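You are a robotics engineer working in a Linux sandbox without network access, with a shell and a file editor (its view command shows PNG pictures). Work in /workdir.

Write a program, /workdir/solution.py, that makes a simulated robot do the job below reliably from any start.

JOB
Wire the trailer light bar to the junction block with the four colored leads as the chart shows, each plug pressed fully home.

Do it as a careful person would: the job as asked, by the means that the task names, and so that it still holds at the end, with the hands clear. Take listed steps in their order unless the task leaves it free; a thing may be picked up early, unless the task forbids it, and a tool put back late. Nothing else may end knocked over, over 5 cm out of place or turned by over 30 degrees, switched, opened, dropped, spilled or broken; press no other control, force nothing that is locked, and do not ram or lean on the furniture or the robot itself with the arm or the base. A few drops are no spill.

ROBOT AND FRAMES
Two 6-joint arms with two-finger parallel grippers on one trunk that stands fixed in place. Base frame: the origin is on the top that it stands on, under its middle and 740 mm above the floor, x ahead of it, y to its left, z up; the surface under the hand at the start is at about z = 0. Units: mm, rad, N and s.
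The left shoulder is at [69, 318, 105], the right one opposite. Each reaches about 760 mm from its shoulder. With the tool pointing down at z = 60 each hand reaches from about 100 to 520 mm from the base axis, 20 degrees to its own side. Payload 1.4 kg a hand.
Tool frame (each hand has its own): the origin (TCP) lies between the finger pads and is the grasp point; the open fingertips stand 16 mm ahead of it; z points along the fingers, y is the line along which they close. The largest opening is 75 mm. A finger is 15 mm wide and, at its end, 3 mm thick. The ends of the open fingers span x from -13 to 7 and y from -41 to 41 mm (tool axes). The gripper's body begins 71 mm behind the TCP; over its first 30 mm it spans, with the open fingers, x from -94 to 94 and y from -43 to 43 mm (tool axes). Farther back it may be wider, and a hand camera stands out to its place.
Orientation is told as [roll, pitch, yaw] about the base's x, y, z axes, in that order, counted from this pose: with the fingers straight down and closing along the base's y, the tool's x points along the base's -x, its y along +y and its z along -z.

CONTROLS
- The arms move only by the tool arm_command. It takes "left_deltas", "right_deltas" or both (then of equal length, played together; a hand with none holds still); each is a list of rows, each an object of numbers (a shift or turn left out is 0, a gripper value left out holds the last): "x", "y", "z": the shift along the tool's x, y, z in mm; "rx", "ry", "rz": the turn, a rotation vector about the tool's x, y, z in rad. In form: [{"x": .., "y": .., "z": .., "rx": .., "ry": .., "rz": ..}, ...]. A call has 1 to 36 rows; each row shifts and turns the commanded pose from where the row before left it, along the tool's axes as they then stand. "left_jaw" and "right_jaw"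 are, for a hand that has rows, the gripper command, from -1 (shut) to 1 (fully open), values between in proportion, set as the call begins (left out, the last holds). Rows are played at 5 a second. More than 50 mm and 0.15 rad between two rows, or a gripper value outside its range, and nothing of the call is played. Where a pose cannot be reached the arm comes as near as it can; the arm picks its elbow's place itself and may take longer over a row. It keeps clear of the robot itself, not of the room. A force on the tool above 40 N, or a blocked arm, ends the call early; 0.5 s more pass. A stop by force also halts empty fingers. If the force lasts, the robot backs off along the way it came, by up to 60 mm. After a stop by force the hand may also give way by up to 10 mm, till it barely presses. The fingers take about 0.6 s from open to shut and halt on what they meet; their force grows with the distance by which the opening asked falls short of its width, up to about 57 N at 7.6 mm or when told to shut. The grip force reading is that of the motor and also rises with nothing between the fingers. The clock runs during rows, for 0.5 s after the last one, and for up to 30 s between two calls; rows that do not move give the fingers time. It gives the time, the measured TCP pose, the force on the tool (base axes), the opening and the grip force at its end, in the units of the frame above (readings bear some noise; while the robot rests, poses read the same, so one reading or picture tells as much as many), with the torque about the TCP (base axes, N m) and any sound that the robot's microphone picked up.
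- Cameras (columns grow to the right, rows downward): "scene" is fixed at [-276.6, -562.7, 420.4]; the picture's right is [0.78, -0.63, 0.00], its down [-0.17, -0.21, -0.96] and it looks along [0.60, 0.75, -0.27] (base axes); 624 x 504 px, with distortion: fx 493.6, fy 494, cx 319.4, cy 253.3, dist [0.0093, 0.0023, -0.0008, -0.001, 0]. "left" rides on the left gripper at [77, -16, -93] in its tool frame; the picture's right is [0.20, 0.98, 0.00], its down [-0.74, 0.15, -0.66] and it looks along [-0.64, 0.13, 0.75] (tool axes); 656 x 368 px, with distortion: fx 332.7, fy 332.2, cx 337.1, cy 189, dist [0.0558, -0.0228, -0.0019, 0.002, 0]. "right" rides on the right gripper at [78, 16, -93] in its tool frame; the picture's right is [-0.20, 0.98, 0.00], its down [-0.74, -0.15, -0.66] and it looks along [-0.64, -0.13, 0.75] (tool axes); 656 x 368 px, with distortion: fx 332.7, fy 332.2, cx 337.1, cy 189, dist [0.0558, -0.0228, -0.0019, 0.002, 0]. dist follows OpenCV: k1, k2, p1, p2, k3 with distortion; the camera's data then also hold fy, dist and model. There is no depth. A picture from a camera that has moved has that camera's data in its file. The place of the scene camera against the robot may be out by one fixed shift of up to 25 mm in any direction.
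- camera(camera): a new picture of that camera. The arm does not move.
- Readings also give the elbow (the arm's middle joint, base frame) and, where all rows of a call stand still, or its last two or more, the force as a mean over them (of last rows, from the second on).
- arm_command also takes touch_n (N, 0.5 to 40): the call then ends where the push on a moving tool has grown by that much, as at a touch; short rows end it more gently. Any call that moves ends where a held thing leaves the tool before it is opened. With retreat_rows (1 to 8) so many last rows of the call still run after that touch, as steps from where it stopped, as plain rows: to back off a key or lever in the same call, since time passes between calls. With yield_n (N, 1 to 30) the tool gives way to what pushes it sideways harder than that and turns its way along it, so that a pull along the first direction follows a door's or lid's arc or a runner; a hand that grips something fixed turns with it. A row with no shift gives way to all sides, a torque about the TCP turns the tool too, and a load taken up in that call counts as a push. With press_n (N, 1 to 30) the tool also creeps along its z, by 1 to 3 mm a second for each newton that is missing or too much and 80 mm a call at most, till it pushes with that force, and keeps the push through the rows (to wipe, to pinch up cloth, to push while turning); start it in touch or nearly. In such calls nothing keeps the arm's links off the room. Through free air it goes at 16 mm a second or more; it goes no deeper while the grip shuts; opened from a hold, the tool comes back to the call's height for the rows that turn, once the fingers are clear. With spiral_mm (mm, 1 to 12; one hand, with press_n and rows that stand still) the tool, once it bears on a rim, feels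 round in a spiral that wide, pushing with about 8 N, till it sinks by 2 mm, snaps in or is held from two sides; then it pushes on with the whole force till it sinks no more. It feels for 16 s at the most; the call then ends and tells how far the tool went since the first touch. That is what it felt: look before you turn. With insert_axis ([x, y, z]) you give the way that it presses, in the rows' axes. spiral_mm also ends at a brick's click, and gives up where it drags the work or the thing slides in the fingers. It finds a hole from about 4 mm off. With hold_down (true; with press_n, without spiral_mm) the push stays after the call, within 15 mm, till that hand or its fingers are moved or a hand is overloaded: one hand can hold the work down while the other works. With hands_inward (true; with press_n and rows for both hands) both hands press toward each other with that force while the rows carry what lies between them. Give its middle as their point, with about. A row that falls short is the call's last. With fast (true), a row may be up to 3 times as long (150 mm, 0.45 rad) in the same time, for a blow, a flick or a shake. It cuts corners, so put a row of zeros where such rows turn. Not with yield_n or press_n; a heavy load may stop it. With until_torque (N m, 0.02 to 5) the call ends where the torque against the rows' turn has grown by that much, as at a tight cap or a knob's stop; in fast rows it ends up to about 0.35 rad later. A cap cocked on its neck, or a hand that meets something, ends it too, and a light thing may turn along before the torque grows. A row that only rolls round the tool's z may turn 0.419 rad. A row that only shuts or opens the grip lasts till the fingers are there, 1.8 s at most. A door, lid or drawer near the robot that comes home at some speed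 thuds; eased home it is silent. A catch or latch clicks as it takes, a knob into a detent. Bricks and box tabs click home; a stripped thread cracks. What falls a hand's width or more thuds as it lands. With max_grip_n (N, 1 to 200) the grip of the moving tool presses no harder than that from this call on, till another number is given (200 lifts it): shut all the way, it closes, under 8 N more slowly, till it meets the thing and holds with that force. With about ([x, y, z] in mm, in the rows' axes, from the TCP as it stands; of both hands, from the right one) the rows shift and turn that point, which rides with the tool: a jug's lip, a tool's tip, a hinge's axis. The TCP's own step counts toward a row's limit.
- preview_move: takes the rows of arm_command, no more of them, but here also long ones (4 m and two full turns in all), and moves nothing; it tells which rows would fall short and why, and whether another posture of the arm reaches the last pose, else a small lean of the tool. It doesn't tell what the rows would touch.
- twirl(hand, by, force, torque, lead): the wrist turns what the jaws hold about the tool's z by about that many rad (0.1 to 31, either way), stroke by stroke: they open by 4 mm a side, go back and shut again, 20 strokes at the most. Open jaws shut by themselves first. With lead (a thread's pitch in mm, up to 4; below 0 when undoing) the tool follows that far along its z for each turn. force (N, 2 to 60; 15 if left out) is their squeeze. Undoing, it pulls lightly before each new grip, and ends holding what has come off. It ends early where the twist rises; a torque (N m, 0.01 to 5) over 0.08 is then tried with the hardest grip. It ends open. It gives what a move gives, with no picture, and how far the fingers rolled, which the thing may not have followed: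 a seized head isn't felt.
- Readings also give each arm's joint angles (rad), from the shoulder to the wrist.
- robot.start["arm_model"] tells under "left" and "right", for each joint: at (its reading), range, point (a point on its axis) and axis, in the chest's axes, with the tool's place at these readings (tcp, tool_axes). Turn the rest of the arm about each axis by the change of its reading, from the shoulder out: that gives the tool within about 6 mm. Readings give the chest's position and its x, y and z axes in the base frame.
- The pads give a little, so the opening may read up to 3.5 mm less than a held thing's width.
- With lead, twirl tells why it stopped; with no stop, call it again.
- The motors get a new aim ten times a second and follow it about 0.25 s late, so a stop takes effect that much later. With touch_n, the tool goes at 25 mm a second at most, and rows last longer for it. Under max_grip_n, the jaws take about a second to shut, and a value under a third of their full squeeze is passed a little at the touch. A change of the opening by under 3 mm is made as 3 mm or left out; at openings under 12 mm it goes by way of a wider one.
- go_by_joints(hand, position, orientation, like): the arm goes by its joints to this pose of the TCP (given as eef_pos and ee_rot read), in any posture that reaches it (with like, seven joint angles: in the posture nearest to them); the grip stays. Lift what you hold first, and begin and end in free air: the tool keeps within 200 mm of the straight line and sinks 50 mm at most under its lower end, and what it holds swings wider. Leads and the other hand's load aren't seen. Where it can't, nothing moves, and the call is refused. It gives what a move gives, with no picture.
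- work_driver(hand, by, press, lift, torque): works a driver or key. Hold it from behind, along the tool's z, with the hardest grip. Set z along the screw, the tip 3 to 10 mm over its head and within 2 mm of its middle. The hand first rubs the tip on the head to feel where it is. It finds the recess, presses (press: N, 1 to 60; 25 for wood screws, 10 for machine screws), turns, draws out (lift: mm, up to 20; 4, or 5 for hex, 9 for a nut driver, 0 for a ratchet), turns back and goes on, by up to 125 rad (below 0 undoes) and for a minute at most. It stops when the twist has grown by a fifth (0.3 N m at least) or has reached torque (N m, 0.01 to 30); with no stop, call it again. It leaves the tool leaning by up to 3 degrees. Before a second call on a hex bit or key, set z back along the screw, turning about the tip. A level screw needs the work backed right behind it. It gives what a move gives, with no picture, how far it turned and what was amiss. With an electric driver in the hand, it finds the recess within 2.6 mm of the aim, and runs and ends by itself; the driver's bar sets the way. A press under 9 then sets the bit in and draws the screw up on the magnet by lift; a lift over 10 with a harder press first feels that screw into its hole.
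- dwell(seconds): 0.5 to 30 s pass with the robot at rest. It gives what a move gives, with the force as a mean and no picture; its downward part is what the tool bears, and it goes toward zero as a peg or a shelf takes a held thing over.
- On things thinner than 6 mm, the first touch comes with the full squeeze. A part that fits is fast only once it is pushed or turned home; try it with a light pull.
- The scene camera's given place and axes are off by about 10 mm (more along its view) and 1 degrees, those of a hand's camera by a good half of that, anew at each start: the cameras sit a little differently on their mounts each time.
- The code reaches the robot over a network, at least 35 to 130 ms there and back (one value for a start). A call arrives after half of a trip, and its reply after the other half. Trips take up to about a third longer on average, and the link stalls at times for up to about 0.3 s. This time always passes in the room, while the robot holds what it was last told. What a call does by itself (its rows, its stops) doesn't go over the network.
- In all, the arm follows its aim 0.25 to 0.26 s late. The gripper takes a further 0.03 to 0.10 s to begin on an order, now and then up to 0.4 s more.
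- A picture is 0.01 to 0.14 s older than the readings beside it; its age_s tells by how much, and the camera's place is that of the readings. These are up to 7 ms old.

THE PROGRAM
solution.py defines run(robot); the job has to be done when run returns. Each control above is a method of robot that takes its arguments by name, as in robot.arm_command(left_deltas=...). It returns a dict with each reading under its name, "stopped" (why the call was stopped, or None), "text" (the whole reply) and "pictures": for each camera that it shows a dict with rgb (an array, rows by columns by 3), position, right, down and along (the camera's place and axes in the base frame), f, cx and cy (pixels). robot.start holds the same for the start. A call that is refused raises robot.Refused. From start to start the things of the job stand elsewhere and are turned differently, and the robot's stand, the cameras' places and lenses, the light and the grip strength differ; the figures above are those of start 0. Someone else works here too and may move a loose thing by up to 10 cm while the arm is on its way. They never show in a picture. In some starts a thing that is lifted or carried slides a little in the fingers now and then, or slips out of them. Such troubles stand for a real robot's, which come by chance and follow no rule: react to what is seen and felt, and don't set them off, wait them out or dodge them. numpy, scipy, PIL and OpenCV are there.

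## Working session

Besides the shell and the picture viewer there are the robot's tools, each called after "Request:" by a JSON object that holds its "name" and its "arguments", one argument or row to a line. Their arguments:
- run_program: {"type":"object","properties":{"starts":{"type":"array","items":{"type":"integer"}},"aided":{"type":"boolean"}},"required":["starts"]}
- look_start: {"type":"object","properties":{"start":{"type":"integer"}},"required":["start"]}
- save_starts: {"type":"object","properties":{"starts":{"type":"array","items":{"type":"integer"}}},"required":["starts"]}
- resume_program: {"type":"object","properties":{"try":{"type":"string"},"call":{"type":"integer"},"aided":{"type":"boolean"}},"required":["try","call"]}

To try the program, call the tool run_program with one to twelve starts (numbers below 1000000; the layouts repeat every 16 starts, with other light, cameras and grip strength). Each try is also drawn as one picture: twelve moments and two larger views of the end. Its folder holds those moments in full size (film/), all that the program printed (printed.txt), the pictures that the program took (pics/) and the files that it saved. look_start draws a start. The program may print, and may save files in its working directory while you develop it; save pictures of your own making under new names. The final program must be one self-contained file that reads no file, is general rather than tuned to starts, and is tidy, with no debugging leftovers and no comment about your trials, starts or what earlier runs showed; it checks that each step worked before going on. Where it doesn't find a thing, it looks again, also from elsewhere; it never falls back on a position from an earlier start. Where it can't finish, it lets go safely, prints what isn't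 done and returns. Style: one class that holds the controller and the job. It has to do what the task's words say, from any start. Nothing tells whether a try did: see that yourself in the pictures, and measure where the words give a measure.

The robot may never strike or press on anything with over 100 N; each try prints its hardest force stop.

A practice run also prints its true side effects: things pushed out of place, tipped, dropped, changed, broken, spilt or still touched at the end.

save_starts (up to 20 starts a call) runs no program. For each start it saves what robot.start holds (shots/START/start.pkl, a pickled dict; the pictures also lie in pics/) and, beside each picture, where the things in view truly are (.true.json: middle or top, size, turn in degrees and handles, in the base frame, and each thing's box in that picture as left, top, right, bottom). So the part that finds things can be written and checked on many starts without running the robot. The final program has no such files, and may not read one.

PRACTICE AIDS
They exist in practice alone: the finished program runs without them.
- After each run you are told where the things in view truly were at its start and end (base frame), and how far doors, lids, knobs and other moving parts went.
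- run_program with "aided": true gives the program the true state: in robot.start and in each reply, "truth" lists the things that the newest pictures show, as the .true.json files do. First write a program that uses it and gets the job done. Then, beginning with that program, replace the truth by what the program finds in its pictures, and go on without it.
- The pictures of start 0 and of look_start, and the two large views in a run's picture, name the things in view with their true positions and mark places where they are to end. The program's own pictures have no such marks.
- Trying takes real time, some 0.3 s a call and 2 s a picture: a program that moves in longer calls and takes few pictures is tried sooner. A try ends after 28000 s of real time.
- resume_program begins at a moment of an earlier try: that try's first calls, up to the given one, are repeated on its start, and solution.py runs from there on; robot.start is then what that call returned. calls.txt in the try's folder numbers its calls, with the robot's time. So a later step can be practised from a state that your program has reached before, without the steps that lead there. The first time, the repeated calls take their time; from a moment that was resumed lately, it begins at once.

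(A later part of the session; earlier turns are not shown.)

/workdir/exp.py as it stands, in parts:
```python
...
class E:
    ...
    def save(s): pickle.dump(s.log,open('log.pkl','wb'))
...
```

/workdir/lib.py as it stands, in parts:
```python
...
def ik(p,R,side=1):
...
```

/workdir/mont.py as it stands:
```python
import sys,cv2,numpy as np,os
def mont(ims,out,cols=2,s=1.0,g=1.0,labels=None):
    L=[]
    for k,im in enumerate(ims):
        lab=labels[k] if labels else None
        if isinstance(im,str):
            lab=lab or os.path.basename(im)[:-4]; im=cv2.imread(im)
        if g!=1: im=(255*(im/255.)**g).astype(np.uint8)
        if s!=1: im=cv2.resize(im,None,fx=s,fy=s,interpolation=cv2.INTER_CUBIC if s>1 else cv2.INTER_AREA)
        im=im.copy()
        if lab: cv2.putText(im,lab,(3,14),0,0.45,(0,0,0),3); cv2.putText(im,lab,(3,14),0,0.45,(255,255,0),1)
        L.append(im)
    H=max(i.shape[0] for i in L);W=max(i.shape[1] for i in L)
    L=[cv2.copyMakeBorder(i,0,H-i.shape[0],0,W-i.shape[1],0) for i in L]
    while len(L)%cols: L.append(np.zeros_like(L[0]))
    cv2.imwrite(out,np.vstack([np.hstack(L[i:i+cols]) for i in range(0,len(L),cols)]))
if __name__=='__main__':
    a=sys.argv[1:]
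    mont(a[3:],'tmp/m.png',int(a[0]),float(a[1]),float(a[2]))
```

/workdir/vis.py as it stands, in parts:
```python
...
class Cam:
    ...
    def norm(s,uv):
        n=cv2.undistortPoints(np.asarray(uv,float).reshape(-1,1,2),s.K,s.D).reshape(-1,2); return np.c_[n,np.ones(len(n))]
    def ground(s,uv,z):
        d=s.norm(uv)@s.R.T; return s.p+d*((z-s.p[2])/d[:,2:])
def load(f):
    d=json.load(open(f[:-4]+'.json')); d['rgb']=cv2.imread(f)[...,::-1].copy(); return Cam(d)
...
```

View /workdir/tmp/m.png

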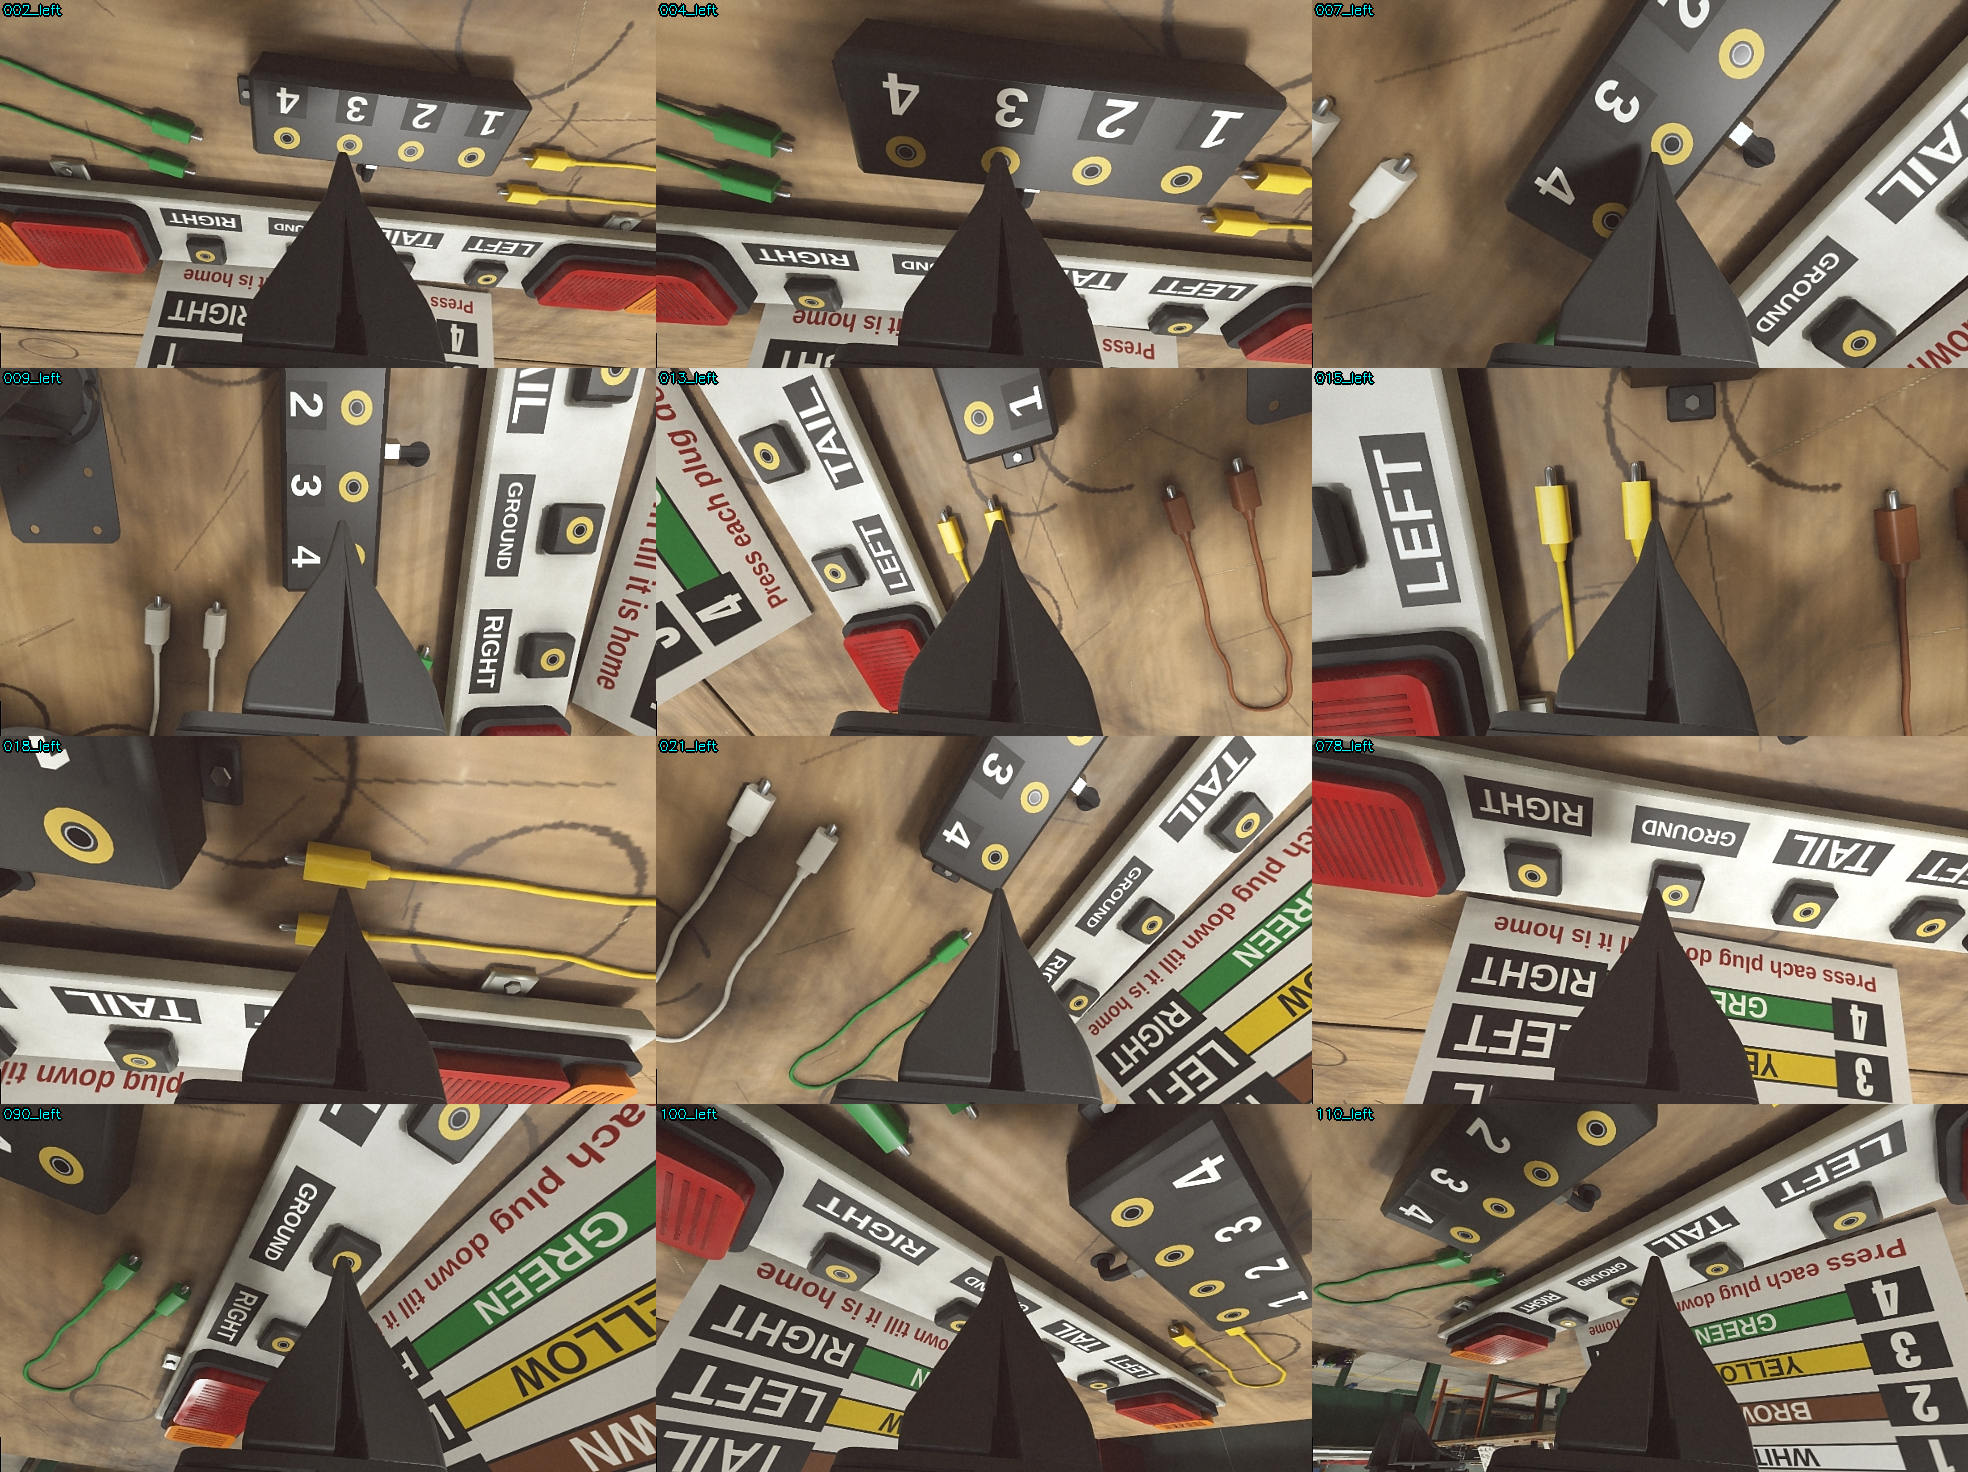

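```bash
cd /workdir && cat > sc.py <<'E'
from lib import *
import re
D=pickle.load(open('runs/011_start5/data.pkl','rb'))
rows=[]
for poses,t in D:
    m=re.search(r'\(row (\d+): ([^;]*)',t)
    k=int(m.group(1))-1 if m else None
    if k is None: rows.append((None,poses)); continue
    rows.append((k,poses))
def pts(q):
    az=-q[0]; e=np.array([np.cos(az),np.sin(az),0]); d=lambda a: np.sin(a)*e+np.cos(a)*UP
    S=np.array([60,300,105.])+20*e; E=S+L1*d(q[1]); J=E+L2*d(q[1]+q[2]-DEL); W=J+L3*d(q[1]+q[2]+q[3]); return S,E,J,W
def seg(P,a,b):
    t=np.clip((P-a)@(b-a)/((b-a)@(b-a)),0,1); return np.linalg.norm(P-a-t*(b-a))
if __name__=='__main__':
  for k,poses in rows:
    if k is None or k<8: continue
    p,R=poses[k]; q=ik(p,R); S,E,J,W=pts(q); cam=p+R@[83,-18,-100]
    print(k,'r %.0f z %.0f'%(np.hypot(p[0]-60,p[1]-300),p[2]),'q',q.round(2),'cam-upper %.0f cam-base %.0f camz %.0f cam-fore %.0f tcp-upper %.0f mast %.0f'%(seg(cam,S,E),seg(cam,np.array([60,300,0.]),np.array([60,300,105.])),cam[2],seg(cam,E,J),seg(p,S,E),min(np.hypot(*x[:2]) for x in (cam,p,W,J,E))))
E
python sc.py | sort -k5,5n -k3,3n | awk 'NR%3==0' | head -90
```

```text
30 r 60 z 18 q [-0.91  0.02  2.57  1.13  1.37  0.24] cam-upper 61 cam-base 82 camz 148 cam-fore 162 tcp-upper 100 mast 319
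29 r 70 z 18 q [-0.79  0.04  2.47  1.14  1.61  0.19] cam-upper 48 cam-base 73 camz 142 cam-fore 167 tcp-upper 100 mast 331
28 r 80 z 18 q [-0.27 -0.52  2.66  1.06  1.49  0.42] cam-upper 73 cam-base 76 camz 125 cam-fore 175 tcp-upper 107 mast 250
27 r 90 z 18 q [ 0.19 -0.57  2.65  1.11  1.49 -1.04] cam-upper 96 cam-base 101 camz 115 cam-fore 188 tcp-upper 112 mast 328
27 r 90 z 18 q [ 0.63 -0.56  2.65  1.06  1.69  0.77] cam-upper 96 cam-base 103 camz 109 cam-fore 191 tcp-upper 112 mast 203
27 r 90 z 18 q [-0.33 -0.76  2.7   1.04  1.74  0.61] cam-upper 76 cam-base 78 camz 97 cam-fore 190 tcp-upper 112 mast 256
27 r 90 z 18 q [-0.93 -0.55  2.68  1.05  1.43  0.55] cam-upper 91 cam-base 95 camz 127 cam-fore 176 tcp-upper 114 mast 205
26 r 100 z 18 q [ 0.33 -0.07  2.54  1.08  1.31  0.57] cam-upper 109 cam-base 124 camz 145 cam-fore 168 tcp-upper 122 mast 207
26 r 100 z 18 q [ 0.64  0.03  2.49  1.09  1.84 -0.37] cam-upper 54 cam-base 78 camz 145 cam-fore 163 tcp-upper 121 mast 282
26 r 100 z 18 q [ 1.05 -0.19  2.5   1.09  1.52 -0.73] cam-upper 77 cam-base 89 camz 131 cam-fore 179 tcp-upper 119 mast 204
26 r 100 z 18 q [-0.45  0.15  2.36  1.16  1.65 -0.28] cam-upper 52 cam-base 88 camz 147 cam-fore 160 tcp-upper 119 mast 345
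26 r 100 z 18 q [-0.76 -0.34  2.66  1.07  1.33  0.84] cam-upper 127 cam-base 136 camz 139 cam-fore 175 tcp-upper 123 mast 253
26 r 100 z 18 q [-1.09 -0.67  2.69  1.17  1.1  -1.62] cam-upper 110 cam-base 117 camz 69 cam-fore 209 tcp-upper 119 mast 173
25 r 110 z 18 q [ 0.21 -0.63  2.67  0.99  1.56  0.81] cam-upper 110 cam-base 117 camz 114 cam-fore 188 tcp-upper 126 mast 206
25 r 110 z 18 q [ 0.69 -0.41  2.58  1.18  1.17 -1.76] cam-upper 137 cam-base 149 camz 76 cam-fore 207 tcp-upper 126 mast 247
25 r 110 z 18 q [-0.3  -0.75  2.71  1.03  1.95  1.09] cam-upper 107 cam-base 115 camz 76 cam-fore 205 tcp-upper 126 mast 269
25 r 110 z 18 q [-0.91 -0.33  2.55  0.99  1.6   0.27] cam-upper 55 cam-base 65 camz 121 cam-fore 180 tcp-upper 125 mast 248
25 r 110 z 18 q [-1.45 -0.04  2.52  1.06  1.29  0.54] cam-upper 110 cam-base 127 camz 145 cam-fore 168 tcp-upper 129 mast 314
24 r 120 z 18 q [ 0.86 -0.21  2.49  0.99  1.49  0.12] cam-upper 52 cam-base 68 camz 128 cam-fore 175 tcp-upper 133 mast 234
24 r 120 z 18 q [ 1.31 -0.4   2.61  1.03  1.66 -1.06] cam-upper 117 cam-base 126 camz 128 cam-fore 183 tcp-upper 134 mast 184
24 r 120 z 18 q [ 1.41 -0.    2.38  1.07  1.56 -0.01] cam-upper 53 cam-base 79 camz 138 cam-fore 169 tcp-upper 133 mast 121
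24 r 120 z 18 q [-0.89 -0.82  2.73  1.    1.69  1.19] cam-upper 133 cam-base 143 camz 102 cam-fore 196 tcp-upper 133 mast 172
24 r 120 z 18 q [-1.46 -0.33  2.55  1.05  1.62  1.08] cam-upper 145 cam-base 157 camz 116 cam-fore 192 tcp-upper 133 mast 240
23 r 130 z 18 q [ 0.22 -0.65  2.67  0.89  1.33 -0.74] cam-upper 60 cam-base 66 camz 86 cam-fore 194 tcp-upper 140 mast 319
23 r 130 z 18 q [ 1.41 -0.39  2.56  1.07  1.48 -1.48] cam-upper 150 cam-base 163 camz 112 cam-fore 194 tcp-upper 141 mast 169
23 r 130 z 18 q [ 1.68 -0.26  2.6   0.98  1.87 -0.84] cam-upper 106 cam-base 116 camz 138 cam-fore 171 tcp-upper 144 mast 137
23 r 130 z 18 q [-0.56 -0.09  2.41  1.02  1.58 -0.4 ] cam-upper 59 cam-base 79 camz 133 cam-fore 174 tcp-upper 140 mast 303
23 r 130 z 18 q [-1.72 -0.17  2.52  0.99  1.32  0.69] cam-upper 128 cam-base 141 camz 140 cam-fore 175 tcp-upper 143 mast 283
23 r 130 z 18 q [-2.1  -0.09  2.47  1.02  1.36  0.65] cam-upper 127 cam-base 142 camz 140 cam-fore 175 tcp-upper 142 mast 303
22 r 140 z 18 q [ 1.6  -0.22  2.52  0.92  1.84 -0.4 ] cam-upper 60 cam-base 74 camz 125 cam-fore 175 tcp-upper 150 mast 127
22 r 140 z 18 q [-1.35 -0.46  2.6   0.99  2.04  1.39] cam-upper 149 cam-base 161 camz 69 cam-fore 209 tcp-upper 149 mast 209
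22 r 140 z 18 q [-1.82 -0.59  2.66  0.86  1.23 -0.8 ] cam-upper 66 cam-base 74 camz 80 cam-fore 198 tcp-upper 149 mast 199
21 r 150 z 18 q [ 1.26 -0.54  2.64  0.85  1.58  0.92] cam-upper 132 cam-base 144 camz 108 cam-fore 191 tcp-upper 157 mast 167
19 r 170 z 18 q [ 0.15 -0.76  2.77  0.63  1.31 -0.55] cam-upper 68 cam-base 64 camz 57 cam-fore 194 tcp-upper 174 mast 321
18 r 180 z 18 q [ 0.34 -0.67  2.75  0.57  1.9   0.39] cam-upper 86 cam-base 86 camz 55 cam-fore 197 tcp-upper 183 mast 265
18 r 180 z 18 q [-0.68 -0.58  2.69  0.67  1.13 -0.93] cam-upper 102 cam-base 107 camz 58 cam-fore 202 tcp-upper 183 mast 225
17 r 190 z 18 q [-0.4  -0.49  2.63  0.59  1.63  0.03] cam-upper 65 cam-base 77 camz 76 cam-fore 191 tcp-upper 191 mast 262
17 r 190 z 18 q [-0.97 -0.44  2.6   0.62  1.51 -0.09] cam-upper 61 cam-base 76 camz 81 cam-fore 190 tcp-upper 191 mast 224
10 r 260 z 18 q [ 1.47  0.06  2.18  0.77  1.49 -0.58] cam-upper 157 cam-base 176 camz 105 cam-fore 190 tcp-upper 255 mast 92
28 r 80 z 60 q [ 0.88 -0.27  2.48  1.32  1.77 -0.52] cam-upper 64 cam-base 103 camz 186 cam-fore 144 tcp-upper 80 mast 237
27 r 90 z 60 q [ 0.96 -0.69  2.53  1.35  1.54 -1.32] cam-upper 129 cam-base 137 camz 159 cam-fore 185 tcp-upper 85 mast 246
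26 r 100 z 60 q [ 0.   -0.29  2.38  1.25  1.52 -0.4 ] cam-upper 47 cam-base 84 camz 174 cam-fore 154 tcp-upper 92 mast 300
26 r 100 z 60 q [ 0.17 -0.68  2.51  1.26  1.79  1.13] cam-upper 125 cam-base 135 camz 139 cam-fore 198 tcp-upper 92 mast 218
26 r 100 z 60 q [ 0.76 -0.53  2.47  1.21  1.53 -0.6 ] cam-upper 61 cam-base 79 camz 159 cam-fore 164 tcp-upper 92 mast 261
26 r 100 z 60 q [-0.31 -0.61  2.55  1.28  1.4   0.99] cam-upper 143 cam-base 154 camz 174 cam-fore 175 tcp-upper 97 mast 247
26 r 100 z 60 q [-1.46 -0.58  2.5   1.4   1.08 -1.75] cam-upper 112 cam-base 126 camz 108 cam-fore 209 tcp-upper 94 mast 181
25 r 110 z 60 q [ 0.53 -0.69  2.52  1.12  1.6   0.26] cam-upper 53 cam-base 63 camz 142 cam-fore 171 tcp-upper 101 mast 255
25 r 110 z 60 q [-0.33 -0.72  2.54  1.35  2.05  1.86] cam-upper 145 cam-base 162 camz 113 cam-fore 207 tcp-upper 102 mast 264
24 r 120 z 60 q [ 0.99 -0.12  2.32  1.25  1.38  0.33] cam-upper 94 cam-base 128 camz 184 cam-fore 154 tcp-upper 111 mast 201
24 r 120 z 60 q [-1.11 -0.33  2.43  1.24  1.74 -0.91] cam-upper 116 cam-base 137 camz 178 cam-fore 165 tcp-upper 113 mast 243
24 r 120 z 60 q [-1.54 -0.59  2.48  1.11  1.65  0.46] cam-upper 78 cam-base 89 camz 145 cam-fore 179 tcp-upper 110 mast 182
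24 r 120 z 60 q [-1.88 -0.36  2.42  1.42  1.04 -1.97] cam-upper 140 cam-base 157 camz 96 cam-fore 210 tcp-upper 112 mast 244
23 r 130 z 60 q [ 0.57 -0.23  2.32  1.17  1.63 -0.06] cam-upper 52 cam-base 86 camz 168 cam-fore 159 tcp-upper 119 mast 283
23 r 130 z 60 q [ 1.46 -0.6   2.48  1.14  1.73  1.  ] cam-upper 131 cam-base 143 camz 142 cam-fore 196 tcp-upper 119 mast 182
23 r 130 z 60 q [-1.98 -0.28  2.37  1.23  1.52  0.9 ] cam-upper 150 cam-base 166 camz 169 cam-fore 181 tcp-upper 120 mast 264
17 r 190 z 60 q [-1.68 -0.62  2.54  0.77  1.33 -0.51] cam-upper 63 cam-base 81 camz 106 cam-fore 192 tcp-upper 176 mast 184
29 r 70 z 90 q [ 0.63 -0.49  2.37  1.41  1.59  0.13] cam-upper 46 cam-base 100 camz 200 cam-fore 135 tcp-upper 52 mast 274
29 r 70 z 90 q [-0.72 -0.67  2.41  1.4   1.82  0.36] cam-upper 50 cam-base 84 camz 176 cam-fore 151 tcp-upper 54 mast 211
28 r 80 z 90 q [ 1.02 -0.33  2.38  1.46  1.73 -0.6 ] cam-upper 78 cam-base 131 camz 215 cam-fore 132 tcp-upper 67 mast 213
28 r 80 z 90 q [ 1.48 -0.48  2.35  1.4   1.48 -0.47] cam-upper 50 cam-base 100 camz 198 cam-fore 139 tcp-upper 62 mast 167
28 r 80 z 90 q [-0.21 -0.21  2.36  1.48  1.39  0.55] cam-upper 110 cam-base 155 camz 215 cam-fore 143 tcp-upper 68 mast 260
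28 r 80 z 90 q [-0.46 -0.55  2.38  1.43  1.58  0.75] cam-upper 117 cam-base 139 camz 194 cam-fore 166 tcp-upper 63 mast 252
28 r 80 z 90 q [-0.8  -0.31  2.35  1.43  1.4   0.28] cam-upper 78 cam-base 130 camz 214 cam-fore 134 tcp-upper 65 mast 257
28 r 80 z 90 q [-1.2  -0.4   2.35  1.41  1.48  0.3 ] cam-upper 75 cam-base 121 camz 206 cam-fore 140 tcp-upper 63 mast 224
27 r 90 z 90 q [ 0.24 -0.82  2.43  1.43  1.73  1.35] cam-upper 147 cam-base 157 camz 174 cam-fore 196 tcp-upper 72 mast 201
27 r 90 z 90 q [ 1.25 -0.34  2.3   1.39  1.61 -0.21] cam-upper 41 cam-base 105 camz 206 cam-fore 133 tcp-upper 72 mast 173
27 r 90 z 90 q [-0.1  -0.8   2.45  1.48  2.09  1.43] cam-upper 105 cam-base 118 camz 135 cam-fore 209 tcp-upper 75 mast 276
27 r 90 z 90 q [-0.62 -0.72  2.43  1.32  1.4   0.26] cam-upper 70 cam-base 102 camz 186 cam-fore 145 tcp-upper 74 mast 220
26 r 100 z 90 q [ 1.44 -0.52  2.35  1.31  1.61 -0.26] cam-upper 41 cam-base 88 camz 190 cam-fore 143 tcp-upper 82 mast 178
26 r 100 z 90 q [-0.81 -0.55  2.36  1.3   1.51  0.03] cam-upper 46 cam-base 88 camz 188 cam-fore 145 tcp-upper 82 mast 215
20 r 160 z 90 q [ 0.09 -0.56  2.36  1.05  1.61 -0.03] cam-upper 57 cam-base 76 camz 161 cam-fore 171 tcp-upper 141 mast 305
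19 r 170 z 90 q [ 1.73  0.02  2.13  1.37  1.9  -0.73] cam-upper 134 cam-base 189 camz 218 cam-fore 141 tcp-upper 153 mast 44
29 r 70 z 130 q [ 0.74 -1.01  2.31  1.45  1.46 -0.39] cam-upper 44 cam-base 98 camz 189 cam-fore 129 tcp-upper 56 mast 275
29 r 70 z 130 q [-1.72 -0.84  2.28  1.48  1.56  0.17] cam-upper 61 cam-base 117 camz 210 cam-fore 126 tcp-upper 56 mast 152
28 r 80 z 130 q [-0.24 -0.77  2.26  1.51  1.54 -0.7 ] cam-upper 87 cam-base 131 camz 217 cam-fore 138 tcp-upper 66 mast 279
```

```bash
cd /workdir && cat > sc2.py <<'E'
from sc import *
from scipy.optimize import minimize
A=[];lab=[]
for k,poses in rows:
    idx=[(i,0) for i in range(len(poses)) if (k is None or i<k) and (i>=(len(poses) if k is None else k)-3 or i%4==0)]+([(k,1)] if k is not None else [])
    for i,l in idx:
        p,R=poses[i]; q=ik(p,R); A.append((p,R,*pts(q),q)); lab.append(l)
lab=np.array(lab); P,R,S,E,J,W,Q=[np.array(x) for x in zip(*A)]
def segd(X,a,b):
    d=b-a; t=np.clip(((X-a)*d).sum(-1)/(d*d).sum(-1),0,1); return np.linalg.norm(X-a-t[...,None]*d,axis=-1)
def clear(x,full=False):
    H=x[:24].reshape(6,4); X=P[None]+np.einsum('nij,kj->kni',R,H[:,:3]); r=H[:,3:4]
    up=segd(X,S,E)-r-x[24]
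    base=segd(X,np.array([60,300,0.]),S-(S-[60,300,105])*(1-x[29]/20)+[0,0,x[30]])-r-x[25]
    m0=np.array([x[31],0,0.]); m1=np.array([x[27],0,400.])
    mast=segd(X,m0,m1)-r-x[26]
    links=np.array([segd(a+(b-a)*t,m0,m1)-x[26]-x[28] for a,b in ((E,J),(J,W)) for t in (0,.25,.5,.75,1)])
    c=np.array([up.min(0),base.min(0),mast.min(0),links.min(0)])
    return c if full else c.min(0)
def loss(x):
    c=clear(x); z=np.where(lab==1,c+1,1-c); return np.sum(np.log1p(np.exp(np.clip(z/2,-30,30)))*np.where(lab==1,1.5,1))+1e-3*np.sum((x-x0)**2)
x0=np.array([83,-18,-100,22, 40,-15,-120,20, -10,25,-90,25, -10,-25,-90,25, -70,25,-90,25, -70,-25,-90,25, 30,45,25,0,35,0,0,0.])
s=minimize(loss,x0,method='L-BFGS-B'); x=s.x; print(s.fun,x[:24].reshape(6,4),x[24:])
c=clear(x); print('hit',np.percentile(c[lab==1],[0,5,50,90,95,99,100]),'free',np.percentile(c[lab==0],[0,1,5,10,50]))
F=clear(x,True)
for i in np.where((lab==1)&(c>5))[0]: print(P[i].round(0),Q[i].round(2),F[:,i].round(0))
print(np.bincount(F[:,lab==1].argmin(0)))
E
python sc2.py; sed -n 1,60p runs/009_start5/log.txt | cut -c1-170
```

```text
1074.5710851816166 [[  68.82   -17.192 -119.093   20.989]
 [  22.138   -7.044 -145.742   27.506]
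 [   9.249   62.411  -76.063   -7.796]
 [ -22.314   -3.065  -51.952   46.376]
 [ -70.148   24.94   -90.018   25.163]
 [ -64.908  -26.29   -89.839   26.111]] [ 48.938  46.379  15.043 -75.185  49.019   0.848  -0.109  42.979]
hit [-61.715 -20.381  -5.192  14.087  22.885  32.858  36.612] free [-16.431  -5.102   2.351   7.116  73.412]
[222. 379.  18.] [-0.68 -0.58  2.69  0.67  1.13 -0.93] [ 23.  39. 357. 159.]
[ 82. 408.  18.] [-1.48 -0.06  2.43  1.07  1.56  0.25] [ 10.  37. 358. 262.]
[ 90. 406.  18.] [-1.03 -0.23  2.51  1.05  1.58 -0.68] [  9.  29. 352. 220.]
[ 51. 420.  60.] [-1.93 -0.6   2.49  1.23  1.62  1.28] [ 10.  27. 350. 171.]
[103. 412.  18.] [-1.46 -0.33  2.55  1.05  1.62  1.08] [  7.  28. 363. 194.]
[ 78. 151.  18.] [ 1.68 -0.67  2.71  0.82  1.99  0.96] [ 21.  36.  98. 123.]
[ 51. 430.  18.] [-1.86 -0.39  2.56  0.95  1.59  0.76] [ 17.  38. 364. 198.]
[ 84. 182.  60.] [ 0.99 -0.12  2.32  1.25  1.38  0.33] [ 32.  57. 126. 159.]
[ 74. 419.  60.] [-1.88 -0.36  2.42  1.42  1.04 -1.97] [  9.  30. 365. 204.]
[ 53. 430.  60.] [-1.3  -0.01  2.25  1.28  1.71 -0.45] [ 23.  67. 379. 278.]
[ 66. 420.  18.] [-1.97  0.22  2.32  1.15  1.32  0.26] [ 33.  64. 393. 317.]
[ 56. 430.  18.] [-2.1  -0.09  2.47  1.02  1.36  0.65] [ 28.  48. 370. 257.]
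[ 79. 233. 130.] [ 0.96 -0.75  2.26  1.51  1.46  0.11] [  6.  22. 178. 207.]
[220. 293.  90.] [ 0.09 -0.56  2.36  1.05  1.61 -0.03] [  5.  31. 273. 246.]
[128. 189.  18.] [ 1.68 -0.26  2.6   0.98  1.87 -0.84] [26. 38. 85. 82.]
[ 84. 172.  60.] [ 0.75 -0.04  2.35  1.26  1.24  0.6 ] [ 29.  53. 137. 201.]
[109. 180.  18.] [ 1.41 -0.39  2.56  1.07  1.48 -1.48] [ 21.  38.  97. 115.]
[113. 215.  60.] [ 0.47 -0.13  2.38  1.29  1.36  0.4 ] [ 16.  36. 190. 250.]
[127. 360.  18.] [-0.93 -0.25  2.54  1.06  1.57  0.42] [  8.  26. 303. 215.]
[ 99. 435.  18.] [-1.71 -0.4   2.6   1.11  0.99 -1.93] [ 20.  39. 372. 188.]
[ 62. 170.  60.] [ 1.13 -0.51  2.48  1.34  1.01 -1.97] [ 10.  31. 121. 162.]
[138. 378.  18.] [-1.45 -0.04  2.52  1.06  1.29  0.54] [ 13.  33. 365. 268.]
[ 54. 440.  18.] [-1.35 -0.46  2.6   0.99  2.04  1.39] [ 14.  33. 367. 161.]
[ 51. 430.  60.] [-1.98 -0.28  2.37  1.23  1.52  0.9 ] [ 29.  51. 372. 223.]
[117. 140.  90.] [ 1.73  0.02  2.13  1.37  1.9  -0.73] [67. 93. 31.  6.]
[ 68. 180.  18.] [0.97 0.07 2.42 1.09 1.32 0.49] [ 36.  55. 115. 149.]
[210. 302.  18.] [ 0.26 -0.7   2.73  0.77  1.97  0.66] [  6.  25. 208. 251.]
[169. 250.  18.] [ 1.35 -0.09  2.62  0.99  2.02 -0.62] [  8.  26. 139. 100.]
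[ 86. 438.  18.] [-1.68 -0.31  2.53  1.08  1.07 -1.6 ] [ 33.  50. 384. 205.]
[ 78. 429.  18.] [-1.97 -0.04  2.46  1.07  1.37  0.9 ] [ 26.  47. 379. 265.]
[103. 188.  60.] [ 0.86 -0.52  2.47  1.19  1.54  0.94] [  7.  26. 139. 192.]
[139. 210.  18.] [ 1.31 -0.4   2.61  1.03  1.66 -1.06] [ 15.  30. 117. 127.]
[ 73. 151.  18.] [ 1.26 -0.54  2.64  0.85  1.58  0.92] [ 21.  38. 102. 136.]
[ 54. 420.  60.] [-1.98  0.05  2.25  1.31  1.39  0.3 ] [ 37.  64. 389. 283.]
[ 66. 220. 130.] [ 1.63 -0.74  2.25  1.5   1.47 -0.67] [  9.  26. 137. 165.]
[195. 337.  18.] [-0.21 -0.04  2.36  1.02  1.57 -0.2 ] [  6.  35. 320. 265.]
[239. 277.  18.] [ 0.34 -0.67  2.75  0.57  1.9   0.39] [  6.  20. 219. 249.]
[111. 420.  18.] [-1.72 -0.17  2.52  0.99  1.32  0.69] [ 19.  39. 373. 238.]
[104. 188.  60.] [ 0.46 -0.22  2.45  1.26  1.27  0.83] [ 12.  33. 162. 248.]
[ 64. 170.  60.] [ 1.46 -0.6   2.48  1.14  1.73  1.  ] [  9.  29. 113. 130.]
[ 50. 420.  60.] [-1.11 -0.33  2.43  1.24  1.74 -0.91] [ 14.  35. 368. 192.]
[ 62. 420.  60.] [-1.23 -0.27  2.37  1.21  1.68 -0.49] [  9.  47. 343. 208.]
[ 70. 420.  60.] [-1.54 -0.59  2.48  1.11  1.65  0.46] [ 16.  33. 334. 138.]
[129. 341. 130.] [-0.24 -0.77  2.26  1.51  1.54 -0.7 ] [  6.  22. 297. 202.]
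[112. 181.  18.] [ 1.54 -0.09  2.44  1.02  1.72 -0.54] [14. 40. 70. 60.]
[ 80. 418.  60.] [-1.7  -0.33  2.39  1.18  1.45  0.34] [ 23.  50. 356. 201.]
[126. 225.  18.] [ 1.05 -0.19  2.5   1.09  1.52 -0.73] [ 11.  31. 131. 146.]
[135. 194.  18.] [ 1.23 -0.53  2.64  1.08  2.04  1.73] [ 14.  29.  94. 148.]
[133. 396.  18.] [-1.35 -0.24  2.54  0.98  1.37  0.4 ] [ 19.  39. 342. 216.]
[222   0  19   2]
 t 2.2 p [294.1 380.2 107.8] lag [-10. -14.   9.   7.  -7.  -1.] F [3.5, 0.6, 2.0] o 29.6 0.0 
 t 4.6 p [281.8 434.6  50.5] lag [ -4.   8.   5.  -5. -13.   9.] F [0.3, 0.0, -0.1] o 29.6 0.1 
  fine t 5.4 p [281.3 434.4  37.7] lag [ -2.   7.   6.  -7. -12.   9.] F [1.0, -0.1, 1.0] o 29.6 0.0 
  fine t 6.2 p [283.3 432.6  38.3] lag [ 2. -9. -2.  0. -8.  6.] F [-0.5, -0.7, 0.1] o 29.6 0.1 
fine err [ 0.5 -1.3 -0.1] 2
down t 7.6 p [284.2 434.6  19. ] lag [ -0.  16.  12. -21.   3.  -1.] F [-0.3, 1.6, 5.7] o 29.6 0.3 
grip t 10.4 p [282.6 433.7  19. ] lag [  1.  17.   9. -24.   1.  -1.] F [0.3, 1.0, 2.9] o 13.7 12.0 
lift t 11.6 p [283.1 442.   58. ] lag [ -1. -11. -13.  14.   6.  -7.] F [0.0, -1.2, -0.8] o 13.7 11.8 
   SNAP 0 yellow bullet plug [276.0, 430.0, 46.0] tilt 91 in tool [ 3.9  7.6 16.4] tool tilt 30.6
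 t 13.9 p [245.6 404.7  78.9] lag [10. -9. 11. -7. 10.  7.] F [1.0, 2.2, 1.7] o 13.7 11.7 
  fine t 14.8 p [243.9 396.4  57.5] lag [  3.  -1.   9. -15.   5.   3.] F [1.7, 0.8, 0.8] o 13.7 12.1 
  fine t 15.6 p [245.6 396.7  56.1] lag [  1.   9.   0. -13.  -2.  -0.] F [-1.1, -0.3, 0.8] o 13.7 11.7 
fine err [ 0.6 -0.2  0.2] 2
loosen t 17.5 p [245.3 396.3  55. ] lag [ -1.   7.  -2. -11.  -3.  -2.] F [0.0, 1.3, 0.0] o 13.7 6.1 
push t 20.4 p [249.9 371.8  59.8] lag [ 15.   4.   9.  30. -68.  16.] F [0.3, 3.5, 0.7] o 14.1 5.5 
   SNAP 1 yellow bullet plug [242.0, 377.0, 46.0] tilt 21 in tool [-0.4  8.1 14.7] tool tilt 19.5
push t 22.2 p [248.2 368.3  57.4] lag [ -2.  15.   0.  27. -61. -14.] F [-1.2, 1.1, -0.5] o 13.7 5.5 
   SNAP 2 yellow bullet plug [241.0, 375.0, 41.0] tilt 11 in tool [-4.1  7.4 17.2] tool tilt 9.2
tight t 23.8 p [248.  368.4  57.3] lag [  3.  10.   3.  24. -55. -10.] F [-0.3, 1.6, 0.0] o 12.9 57.0 
 t 24.8 p [244.2 390.8  63.8] lag [ -4.  -8. -11.   4.   8. -11.] F [1.2, -0.9, -2.2] o 12.9 57.0 
 t 25.7 p [244.7 390.5  93.1] lag [ -6.  -5. -16.   8.   9. -11.] F [-0.4, -0.9, -1.6] o 12.9 57.0 
   SNAP 3 yellow bullet plug [237.0, 396.0, 78.0] tilt 6 in tool [-1.6  7.6 16. ] tool tilt 14.2
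in hand 21 {'name': 'yellow bullet plug', 'centre': [237.0, 396.0, 78.0], 'size': [14.0, 14.0, 48.0], 'yaw': -91.0, 'tilt': 6, 'foot_top_z': [53.0, 102.0]}
 t 27.4 p [266.9 337.8  97.5] lag [  6.  -9.  10. -11.  13. -10.] F [1.1, 0.5, 0.6] o 12.9 57.3 
  fine t 28.2 p [267.  338.6  88.4] lag [  6. -12.  16. -15.  12.  -4.] F [0.9, 0.1, 0.6] o 12.9 56.8 
  fine t 29.0 p [266.6 339.   86.8] lag [  5. -12.  16. -15.  10.   3.] F [1.7, 1.6, 0.8] o 12.9 56.7 
fine err [-0.2 -0.  -0.2] 2
   SNAP 4 yellow bullet plug [265.0, 346.0, 73.0] tilt 1 in tool [ 0.1  4.9 14.8] tool tilt 21.1
{'name': 'yellow bullet plug', 'centre': [265.0, 346.0, 73.0], 'size': [14.0, 14.0, 48.0], 'yaw': -121.0, 'tilt': 1, 'foot_top_z': [49.0, 97.0]}
  fine t 29.9 p [260.5 332.6  82. ] lag [  8.  -6.  11. -10.  10.   9.] F [1.7, 1.0, 1.5] o 12.9 57.2 
fine err [-0.1  0.6  0. ] 1
   SNAP 5 yellow bullet plug [259.0, 340.0, 68.0] tilt 1 in tool [-0.2  5.  15.1] tool tilt 21.2
{'name': 'yellow bullet plug', 'centre': [259.0, 340.0, 68.0], 'size': [14.0, 14.0, 48.0], 'yaw': -121.0, 'tilt': 1, 'foot_top_z': [44.0, 92.0]}
  fine t 30.8 p [259.5 329.6  80.8] lag [-1.  3. -9.  2.  6. -2.] F [-2.4, 0.3, -1.6] o 12.9 56.9 
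  fine t 31.6 p [260.4 329.8  81.8] lag [ -7. -11.   1.  -9.  -4.  -9.] F [1.0, -1.2, -0.9] o 12.9 57.3 
  fine t 32.4 p [260.2 332.4  82.4] lag [ -1. -11.   2. -10.   7.  -5.] F [0.8, -0.9, -1.8] o 12.9 57.0 
  fine t 33.2 p [260.5 330.9  82.3] lag [  4.   2.   8. -11.   0.   2.] F [-0.9, -0.1, -0.7] o 12.9 57.4 
fine err [ 0.1 -0.1  0.3] 4
   SNAP 6 yellow bullet plug [259.0, 338.0, 69.0] tilt 1 in tool [-0.3  4.9 14.4] tool tilt 21.0
{'name': 'yellow bullet plug', 'centre': [259.0, 338.0, 69.0], 'size': [14.0, 14.0, 48.0], 'yaw': -120.0, 'tilt': 1, 'foot_top_z': [45.0, 93.0]}
  fine t 34.1 p [260.9 332.3  82. ] lag [ -3.  -0.  11. -12.  -0.  -7.] F [-0.4, -0.5, 0.6] o 12.9 57.2 
  fine t 34.9 p [259.3 332.   80.6] lag [ -0.   2.   9. -13.  -0.  -5.] F [1.7, -1.0, 0.9] o 12.9 56.9 
  fine t 35.7 p [259.5 331.6  79.5] lag [-2.  2. -9. -1. -1.  1.] F [-1.7, 0.2, -1.3] o 12.9 56.8 
  fine t 36.5 p [259.9 332.1  80.6] lag [ -4. -12.  -9.  -9.  -1.  -8.] F [-1.0, -0.9, -1.7] o 12.9 57.0 
fine err [-0.3  0.1 -0.4] 4
   SNAP 7 yellow bullet plug [258.0, 338.0, 67.0] tilt 1 in tool [ 0.9  4.5 14.2] tool tilt 20.9
  fine t 37.4 p [261.3 331.7  80.3] lag [-3. -0.  9. -7. -1. -6.] F [0.8, 0.7, 0.8] o 12.9 56.8 
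fine err [ 1.1 -0.3  2.3] 1
   SNAP 8 yellow bullet plug [260.0, 339.0, 67.0] tilt 2 in tool [-0.4  4.9 14.5] tool tilt 21.5
  fine t 38.3 p [259.4 332.4  76.5] lag [ -1.  14.  11. -13.  -5.   7.] F [-0.4, -0.8, 2.7] o 12.9 56.6 
fine err [-0.8  0.4  1.5] 1
   SNAP 9 yellow bullet plug [258.0, 339.0, 63.0] tilt 1 in tool [ 0.2  4.5 14.4] tool tilt 21.0
  fine t 39.2 p [259.8 331.9  75.1] lag [  2.  13.  24. -29.   5.   7.] F [-1.3, 0.6, 7.0] o 12.9 57.5 
fine err [-0.4 -0.1  3.1] 1
   SNAP 10 yellow bullet plug [258.0, 339.0, 61.0] tilt 1 in tool [ 0.1  5.1 15. ] tool tilt 20.9
press 4 t 40.2 p [259.6 332.   73.3] lag [ -1.  12.  37. -21.  -7.   1.] F [0.4, 0.1, 9.7] o 12.9 57.0 
   SNAP 11 yellow bullet plug [258.0, 339.0, 60.0] tilt 1 in tool [-0.1  4.9 14.3] tool tilt 20.9
press 8 t 41.4 p [259.  332.2  72.7] lag [  1.  25.  46.  -9. -10.   1.] F [0.3, -1.1, 12.2] o 12.9 57.3 
   SNAP 12 yellow bullet plug [258.0, 339.0, 59.0] tilt 1 in tool [-0.1  4.3 14.7] tool tilt 21.0
press 12 t 42.4 p [258.9 331.9  71.8] lag [ -1.  33.  56.   3. -16.   1.] F [0.3, -1.0, 15.6] o 12.9 57.0 
```

```bash
cd /workdir && cat > lay.py <<'E'
from vis import *
import glob
for s in range(16):
    T={}
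    for f in glob.glob(f'shots/{s}/pics/*.true.json'):
        d=json.load(open(f)); d=d if isinstance(d,list) else d.get('things',d)
        for t in d:
            c=t.get('centre') or t.get('top')
            T[(t['name'],tuple(c))]=t
    print(s,[(k[0][:2],int(k[1][0]),int(k[1][1])) for k in sorted(T) if 'plug' in k[0]],[(k[0][:9],int(k[1][0]),int(k[1][1])) for k in sorted(T) if 'plug' not in k[0] and 'lead' not in k[0]])
c=load('runs/004_start5/pics/009_left.png')
print(c.ground([[120,170],[10,175],[97,10],[33,161],[108,161],[88,103]],2))
E
python lay.py
```

```text
0 [('gr', 256, 124), ('gr', 297, 134), ('wh', 145, 112), ('wh', 181, 134), ('ye', 257, 461), ('ye', 298, 463)] []
1 [('br', 186, 438), ('br', 221, 461), ('gr', 270, 103), ('gr', 311, 92), ('wh', 145, 84), ('wh', 187, 91), ('ye', 264, 429), ('ye', 306, 429)] []
2 [('br', 172, 390), ('br', 211, 406), ('gr', 261, 85), ('gr', 302, 93), ('wh', 174, 88), ('wh', 209, 65), ('ye', 275, 446), ('ye', 316, 438)] []
3 [('br', 125, 471), ('br', 163, 453), ('gr', 286, 78), ('gr', 314, 82), ('ye', 263, 445), ('ye', 305, 439)] [('light bar', 583, 305)]
4 [('br', 173, 441), ('br', 207, 416), ('gr', 290, 113), ('gr', 332, 119), ('wh', 141, 168), ('wh', 183, 169), ('ye', 292, 423), ('ye', 335, 427)] []
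5 [('br', 99, 439), ('br', 141, 447), ('gr', 284, 104), ('gr', 324, 91), ('ye', 276, 423), ('ye', 318, 422)] [('light bar', 583, 257)]
6 [('br', 214, 474), ('gr', 252, 56), ('gr', 296, 51), ('wh', 180, 57), ('wh', 218, 80), ('ye', 267, 465), ('ye', 309, 460)] []
7 [('br', 152, 425), ('gr', 277, 82), ('gr', 318, 92), ('wh', 173, 126), ('wh', 214, 119), ('ye', 196, 424), ('ye', 238, 426)] []
8 [('br', 171, 448), ('br', 211, 436), ('gr', 292, 152), ('gr', 329, 134), ('wh', 115, 152), ('wh', 155, 165), ('ye', 268, 461), ('ye', 305, 440)] []
9 [('br', 186, 417), ('br', 214, 420), ('gr', 218, 86), ('gr', 259, 64), ('wh', 95, 92), ('wh', 134, 95), ('ye', 290, 391), ('ye', 327, 416)] [('light bar', 586, 347)]
10 [('br', 151, 410), ('br', 192, 402), ('gr', 326, 54), ('wh', 136, 40), ('wh', 169, 13), ('ye', 297, 393), ('ye', 331, 369)] [('light bar', 554, 221)]
11 [('br', 117, 362), ('br', 158, 352), ('gr', 295, 58), ('gr', 333, 75), ('wh', 142, 107), ('wh', 183, 98), ('ye', 258, 414), ('ye', 298, 426)] []
12 [('br', 136, 397), ('br', 174, 380), ('gr', 285, 64), ('wh', 125, 141), ('wh', 165, 155), ('ye', 275, 410), ('ye', 317, 411)] []
13 [('br', 169, 465), ('br', 210, 474), ('wh', 182, 56), ('wh', 221, 40), ('ye', 290, 458), ('ye', 332, 451)] []
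14 [('br', 140, 406), ('br', 174, 430), ('gr', 230, 56), ('wh', 128, 105), ('wh', 170, 100), ('ye', 259, 389), ('ye', 301, 397)] [('light bar', 592, 188)]
15 [('br', 65, 424), ('gr', 296, 64), ('gr', 337, 59), ('wh', 86, 99), ('wh', 121, 122), ('ye', 252, 495), ('ye', 289, 476)] []
[[ 98.824 204.73    2.   ]
 [ 29.116 195.334   2.   ]
 [ 90.594 307.655   2.   ]
 [ 44.228 206.392   2.   ]
 [ 91.351 210.565   2.   ]
 [ 81.203 249.204   2.   ]]
```

```bash
cd /workdir && cat > sc2.py <<'E'
from sc import *
from scipy.optimize import minimize
A=[];lab=[]
for k,poses in rows:
    idx=[(i,0) for i in range(len(poses)) if (k is None or i<k) and (i>=(len(poses) if k is None else k)-3 or i%4==0)]+([(k,1)] if k is not None else [])
    for i,l in idx:
        p,R=poses[i]; q=ik(p,R); A.append((p,R,*pts(q),q)); lab.append(l)
lab=np.array(lab); P,R,S,E,J,W,Q=[np.array(x) for x in zip(*A)]
def segd(X,a,b):
    d=b-a; t=np.clip(((X-a)*d).sum(-1)/(d*d).sum(-1),0,1); return np.linalg.norm(X-a-t[...,None]*d,axis=-1)
NS=9
def clear(x,full=False):
    H=x[:4*NS].reshape(NS,4); y=x[4*NS:]; X=P[None]+np.einsum('nij,kj->kni',R,H[:,:3]); r=H[:,3:4]
    up=segd(X,S,E)-r-y[0]
    d=np.abs(X-[60,300,0])-y[1:4]; box=np.linalg.norm(np.maximum(d,0),axis=-1)+np.minimum(d.max(-1),0)-r
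    base=segd(X,np.array([60,300,0.]),S+[0,0,y[9]])-r-y[4]
    m0=np.array([y[5],0,0.]); m1=np.array([y[6],0,400.])
    mast=segd(X,m0,m1)-r-y[7]
    links=np.array([segd(a+(b-a)*t,m0,m1)-y[7]-y[8] for a,b in ((E,J),(J,W)) for t in (0,.25,.5,.75,1)])
    c=np.array([up.min(0),box.min(0),base.min(0),mast.min(0),links.min(0)])
    return c if full else c.min(0)
def loss(x):
    c=clear(x); z=np.where(lab==1,c+1,1-c); return np.sum(np.log1p(np.exp(np.clip(z/2,-30,30)))*np.where(lab==1,1.5,1))+1e-2*np.sum((x-x0)**2)
x0=np.array([83,-18,-100,22, 40,-15,-120,20, -10,25,-90,25, -10,-25,-90,25, -70,25,-90,25, -70,-25,-90,25, 0,15,10,8, 0,-15,10,8, -20,0,-40,35,  30, 45,105,65, 45, 0,0,45,35,0.])
s=minimize(loss,x0,method='L-BFGS-B'); x=s.x; print(s.fun,x[:4*NS].reshape(NS,4),x[4*NS:])
c=clear(x); print('hit',np.percentile(c[lab==1],[0,5,50,90,95,99,100]),'free',np.percentile(c[lab==0],[0,1,5,10,50]))
F=clear(x,True)
for i in np.where((lab==1)&(c>5))[0]: print(P[i].round(0),Q[i].round(2),F[:,i].round(0))
print(np.bincount(F[:,lab==1].argmin(0)))
np.save('tmp/scx.npy',x)
E
time python sc2.py
```

```text
419.37089179474384 [[  83.065  -19.522 -104.111   19.93 ]
 [  43.688  -14.677 -116.993   23.012]
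 [ -10.851   30.382  -81.635   20.851]
 [  -5.119  -20.655  -74.102   26.417]
 [ -70.088   25.002  -89.966   25.101]
 [ -68.787  -27.403  -84.427   27.679]
 [   3.13    18.027    1.004    8.047]
 [   1.39   -19.243   15.193    8.859]
 [ -18.186    1.969  -41.534   39.48 ]] [ 29.37   33.306 102.37   57.685  43.082  20.092 -37.634  12.864  38.419   5.539]
hit [-45.245 -16.265  -4.632   1.088   3.356   6.73   17.335] free [-12.027  -2.776   3.719   8.096  72.706]
[118. 381.  18.] [-0.51  0.03  2.44  1.11  1.72 -0.42] [  8.   9.   7. 345. 283.]
[117. 140.  90.] [ 1.73  0.02  2.13  1.37  1.9  -0.73] [83. 37. 83. 36.  5.]
[115.  46.  18.] [ 1.53  0.34  1.92  1.05  1.75 -0.4 ] [107.  98. 115.   7.  28.]
[112.  15.  28.] [ 1.58  0.59  1.59  1.32  1.76 -0.56] [122. 157. 177.  17.  28.]
[143. 245.  60.] [ 0.76 -0.53  2.47  1.21  1.53 -0.6 ] [ 11.  22.   6. 179. 216.]
[ 18  64 140  18   3]
real	2m19.743s
user	2m27.571s
sys	0m12.906s
```

```bash
cd /workdir && python mont.py 2 1.5 0.7 runs/004_start5/pics/02{5,8}_right.png runs/010_start5/pics/07{4,7}_scene.png
```

```text
(no output)
```

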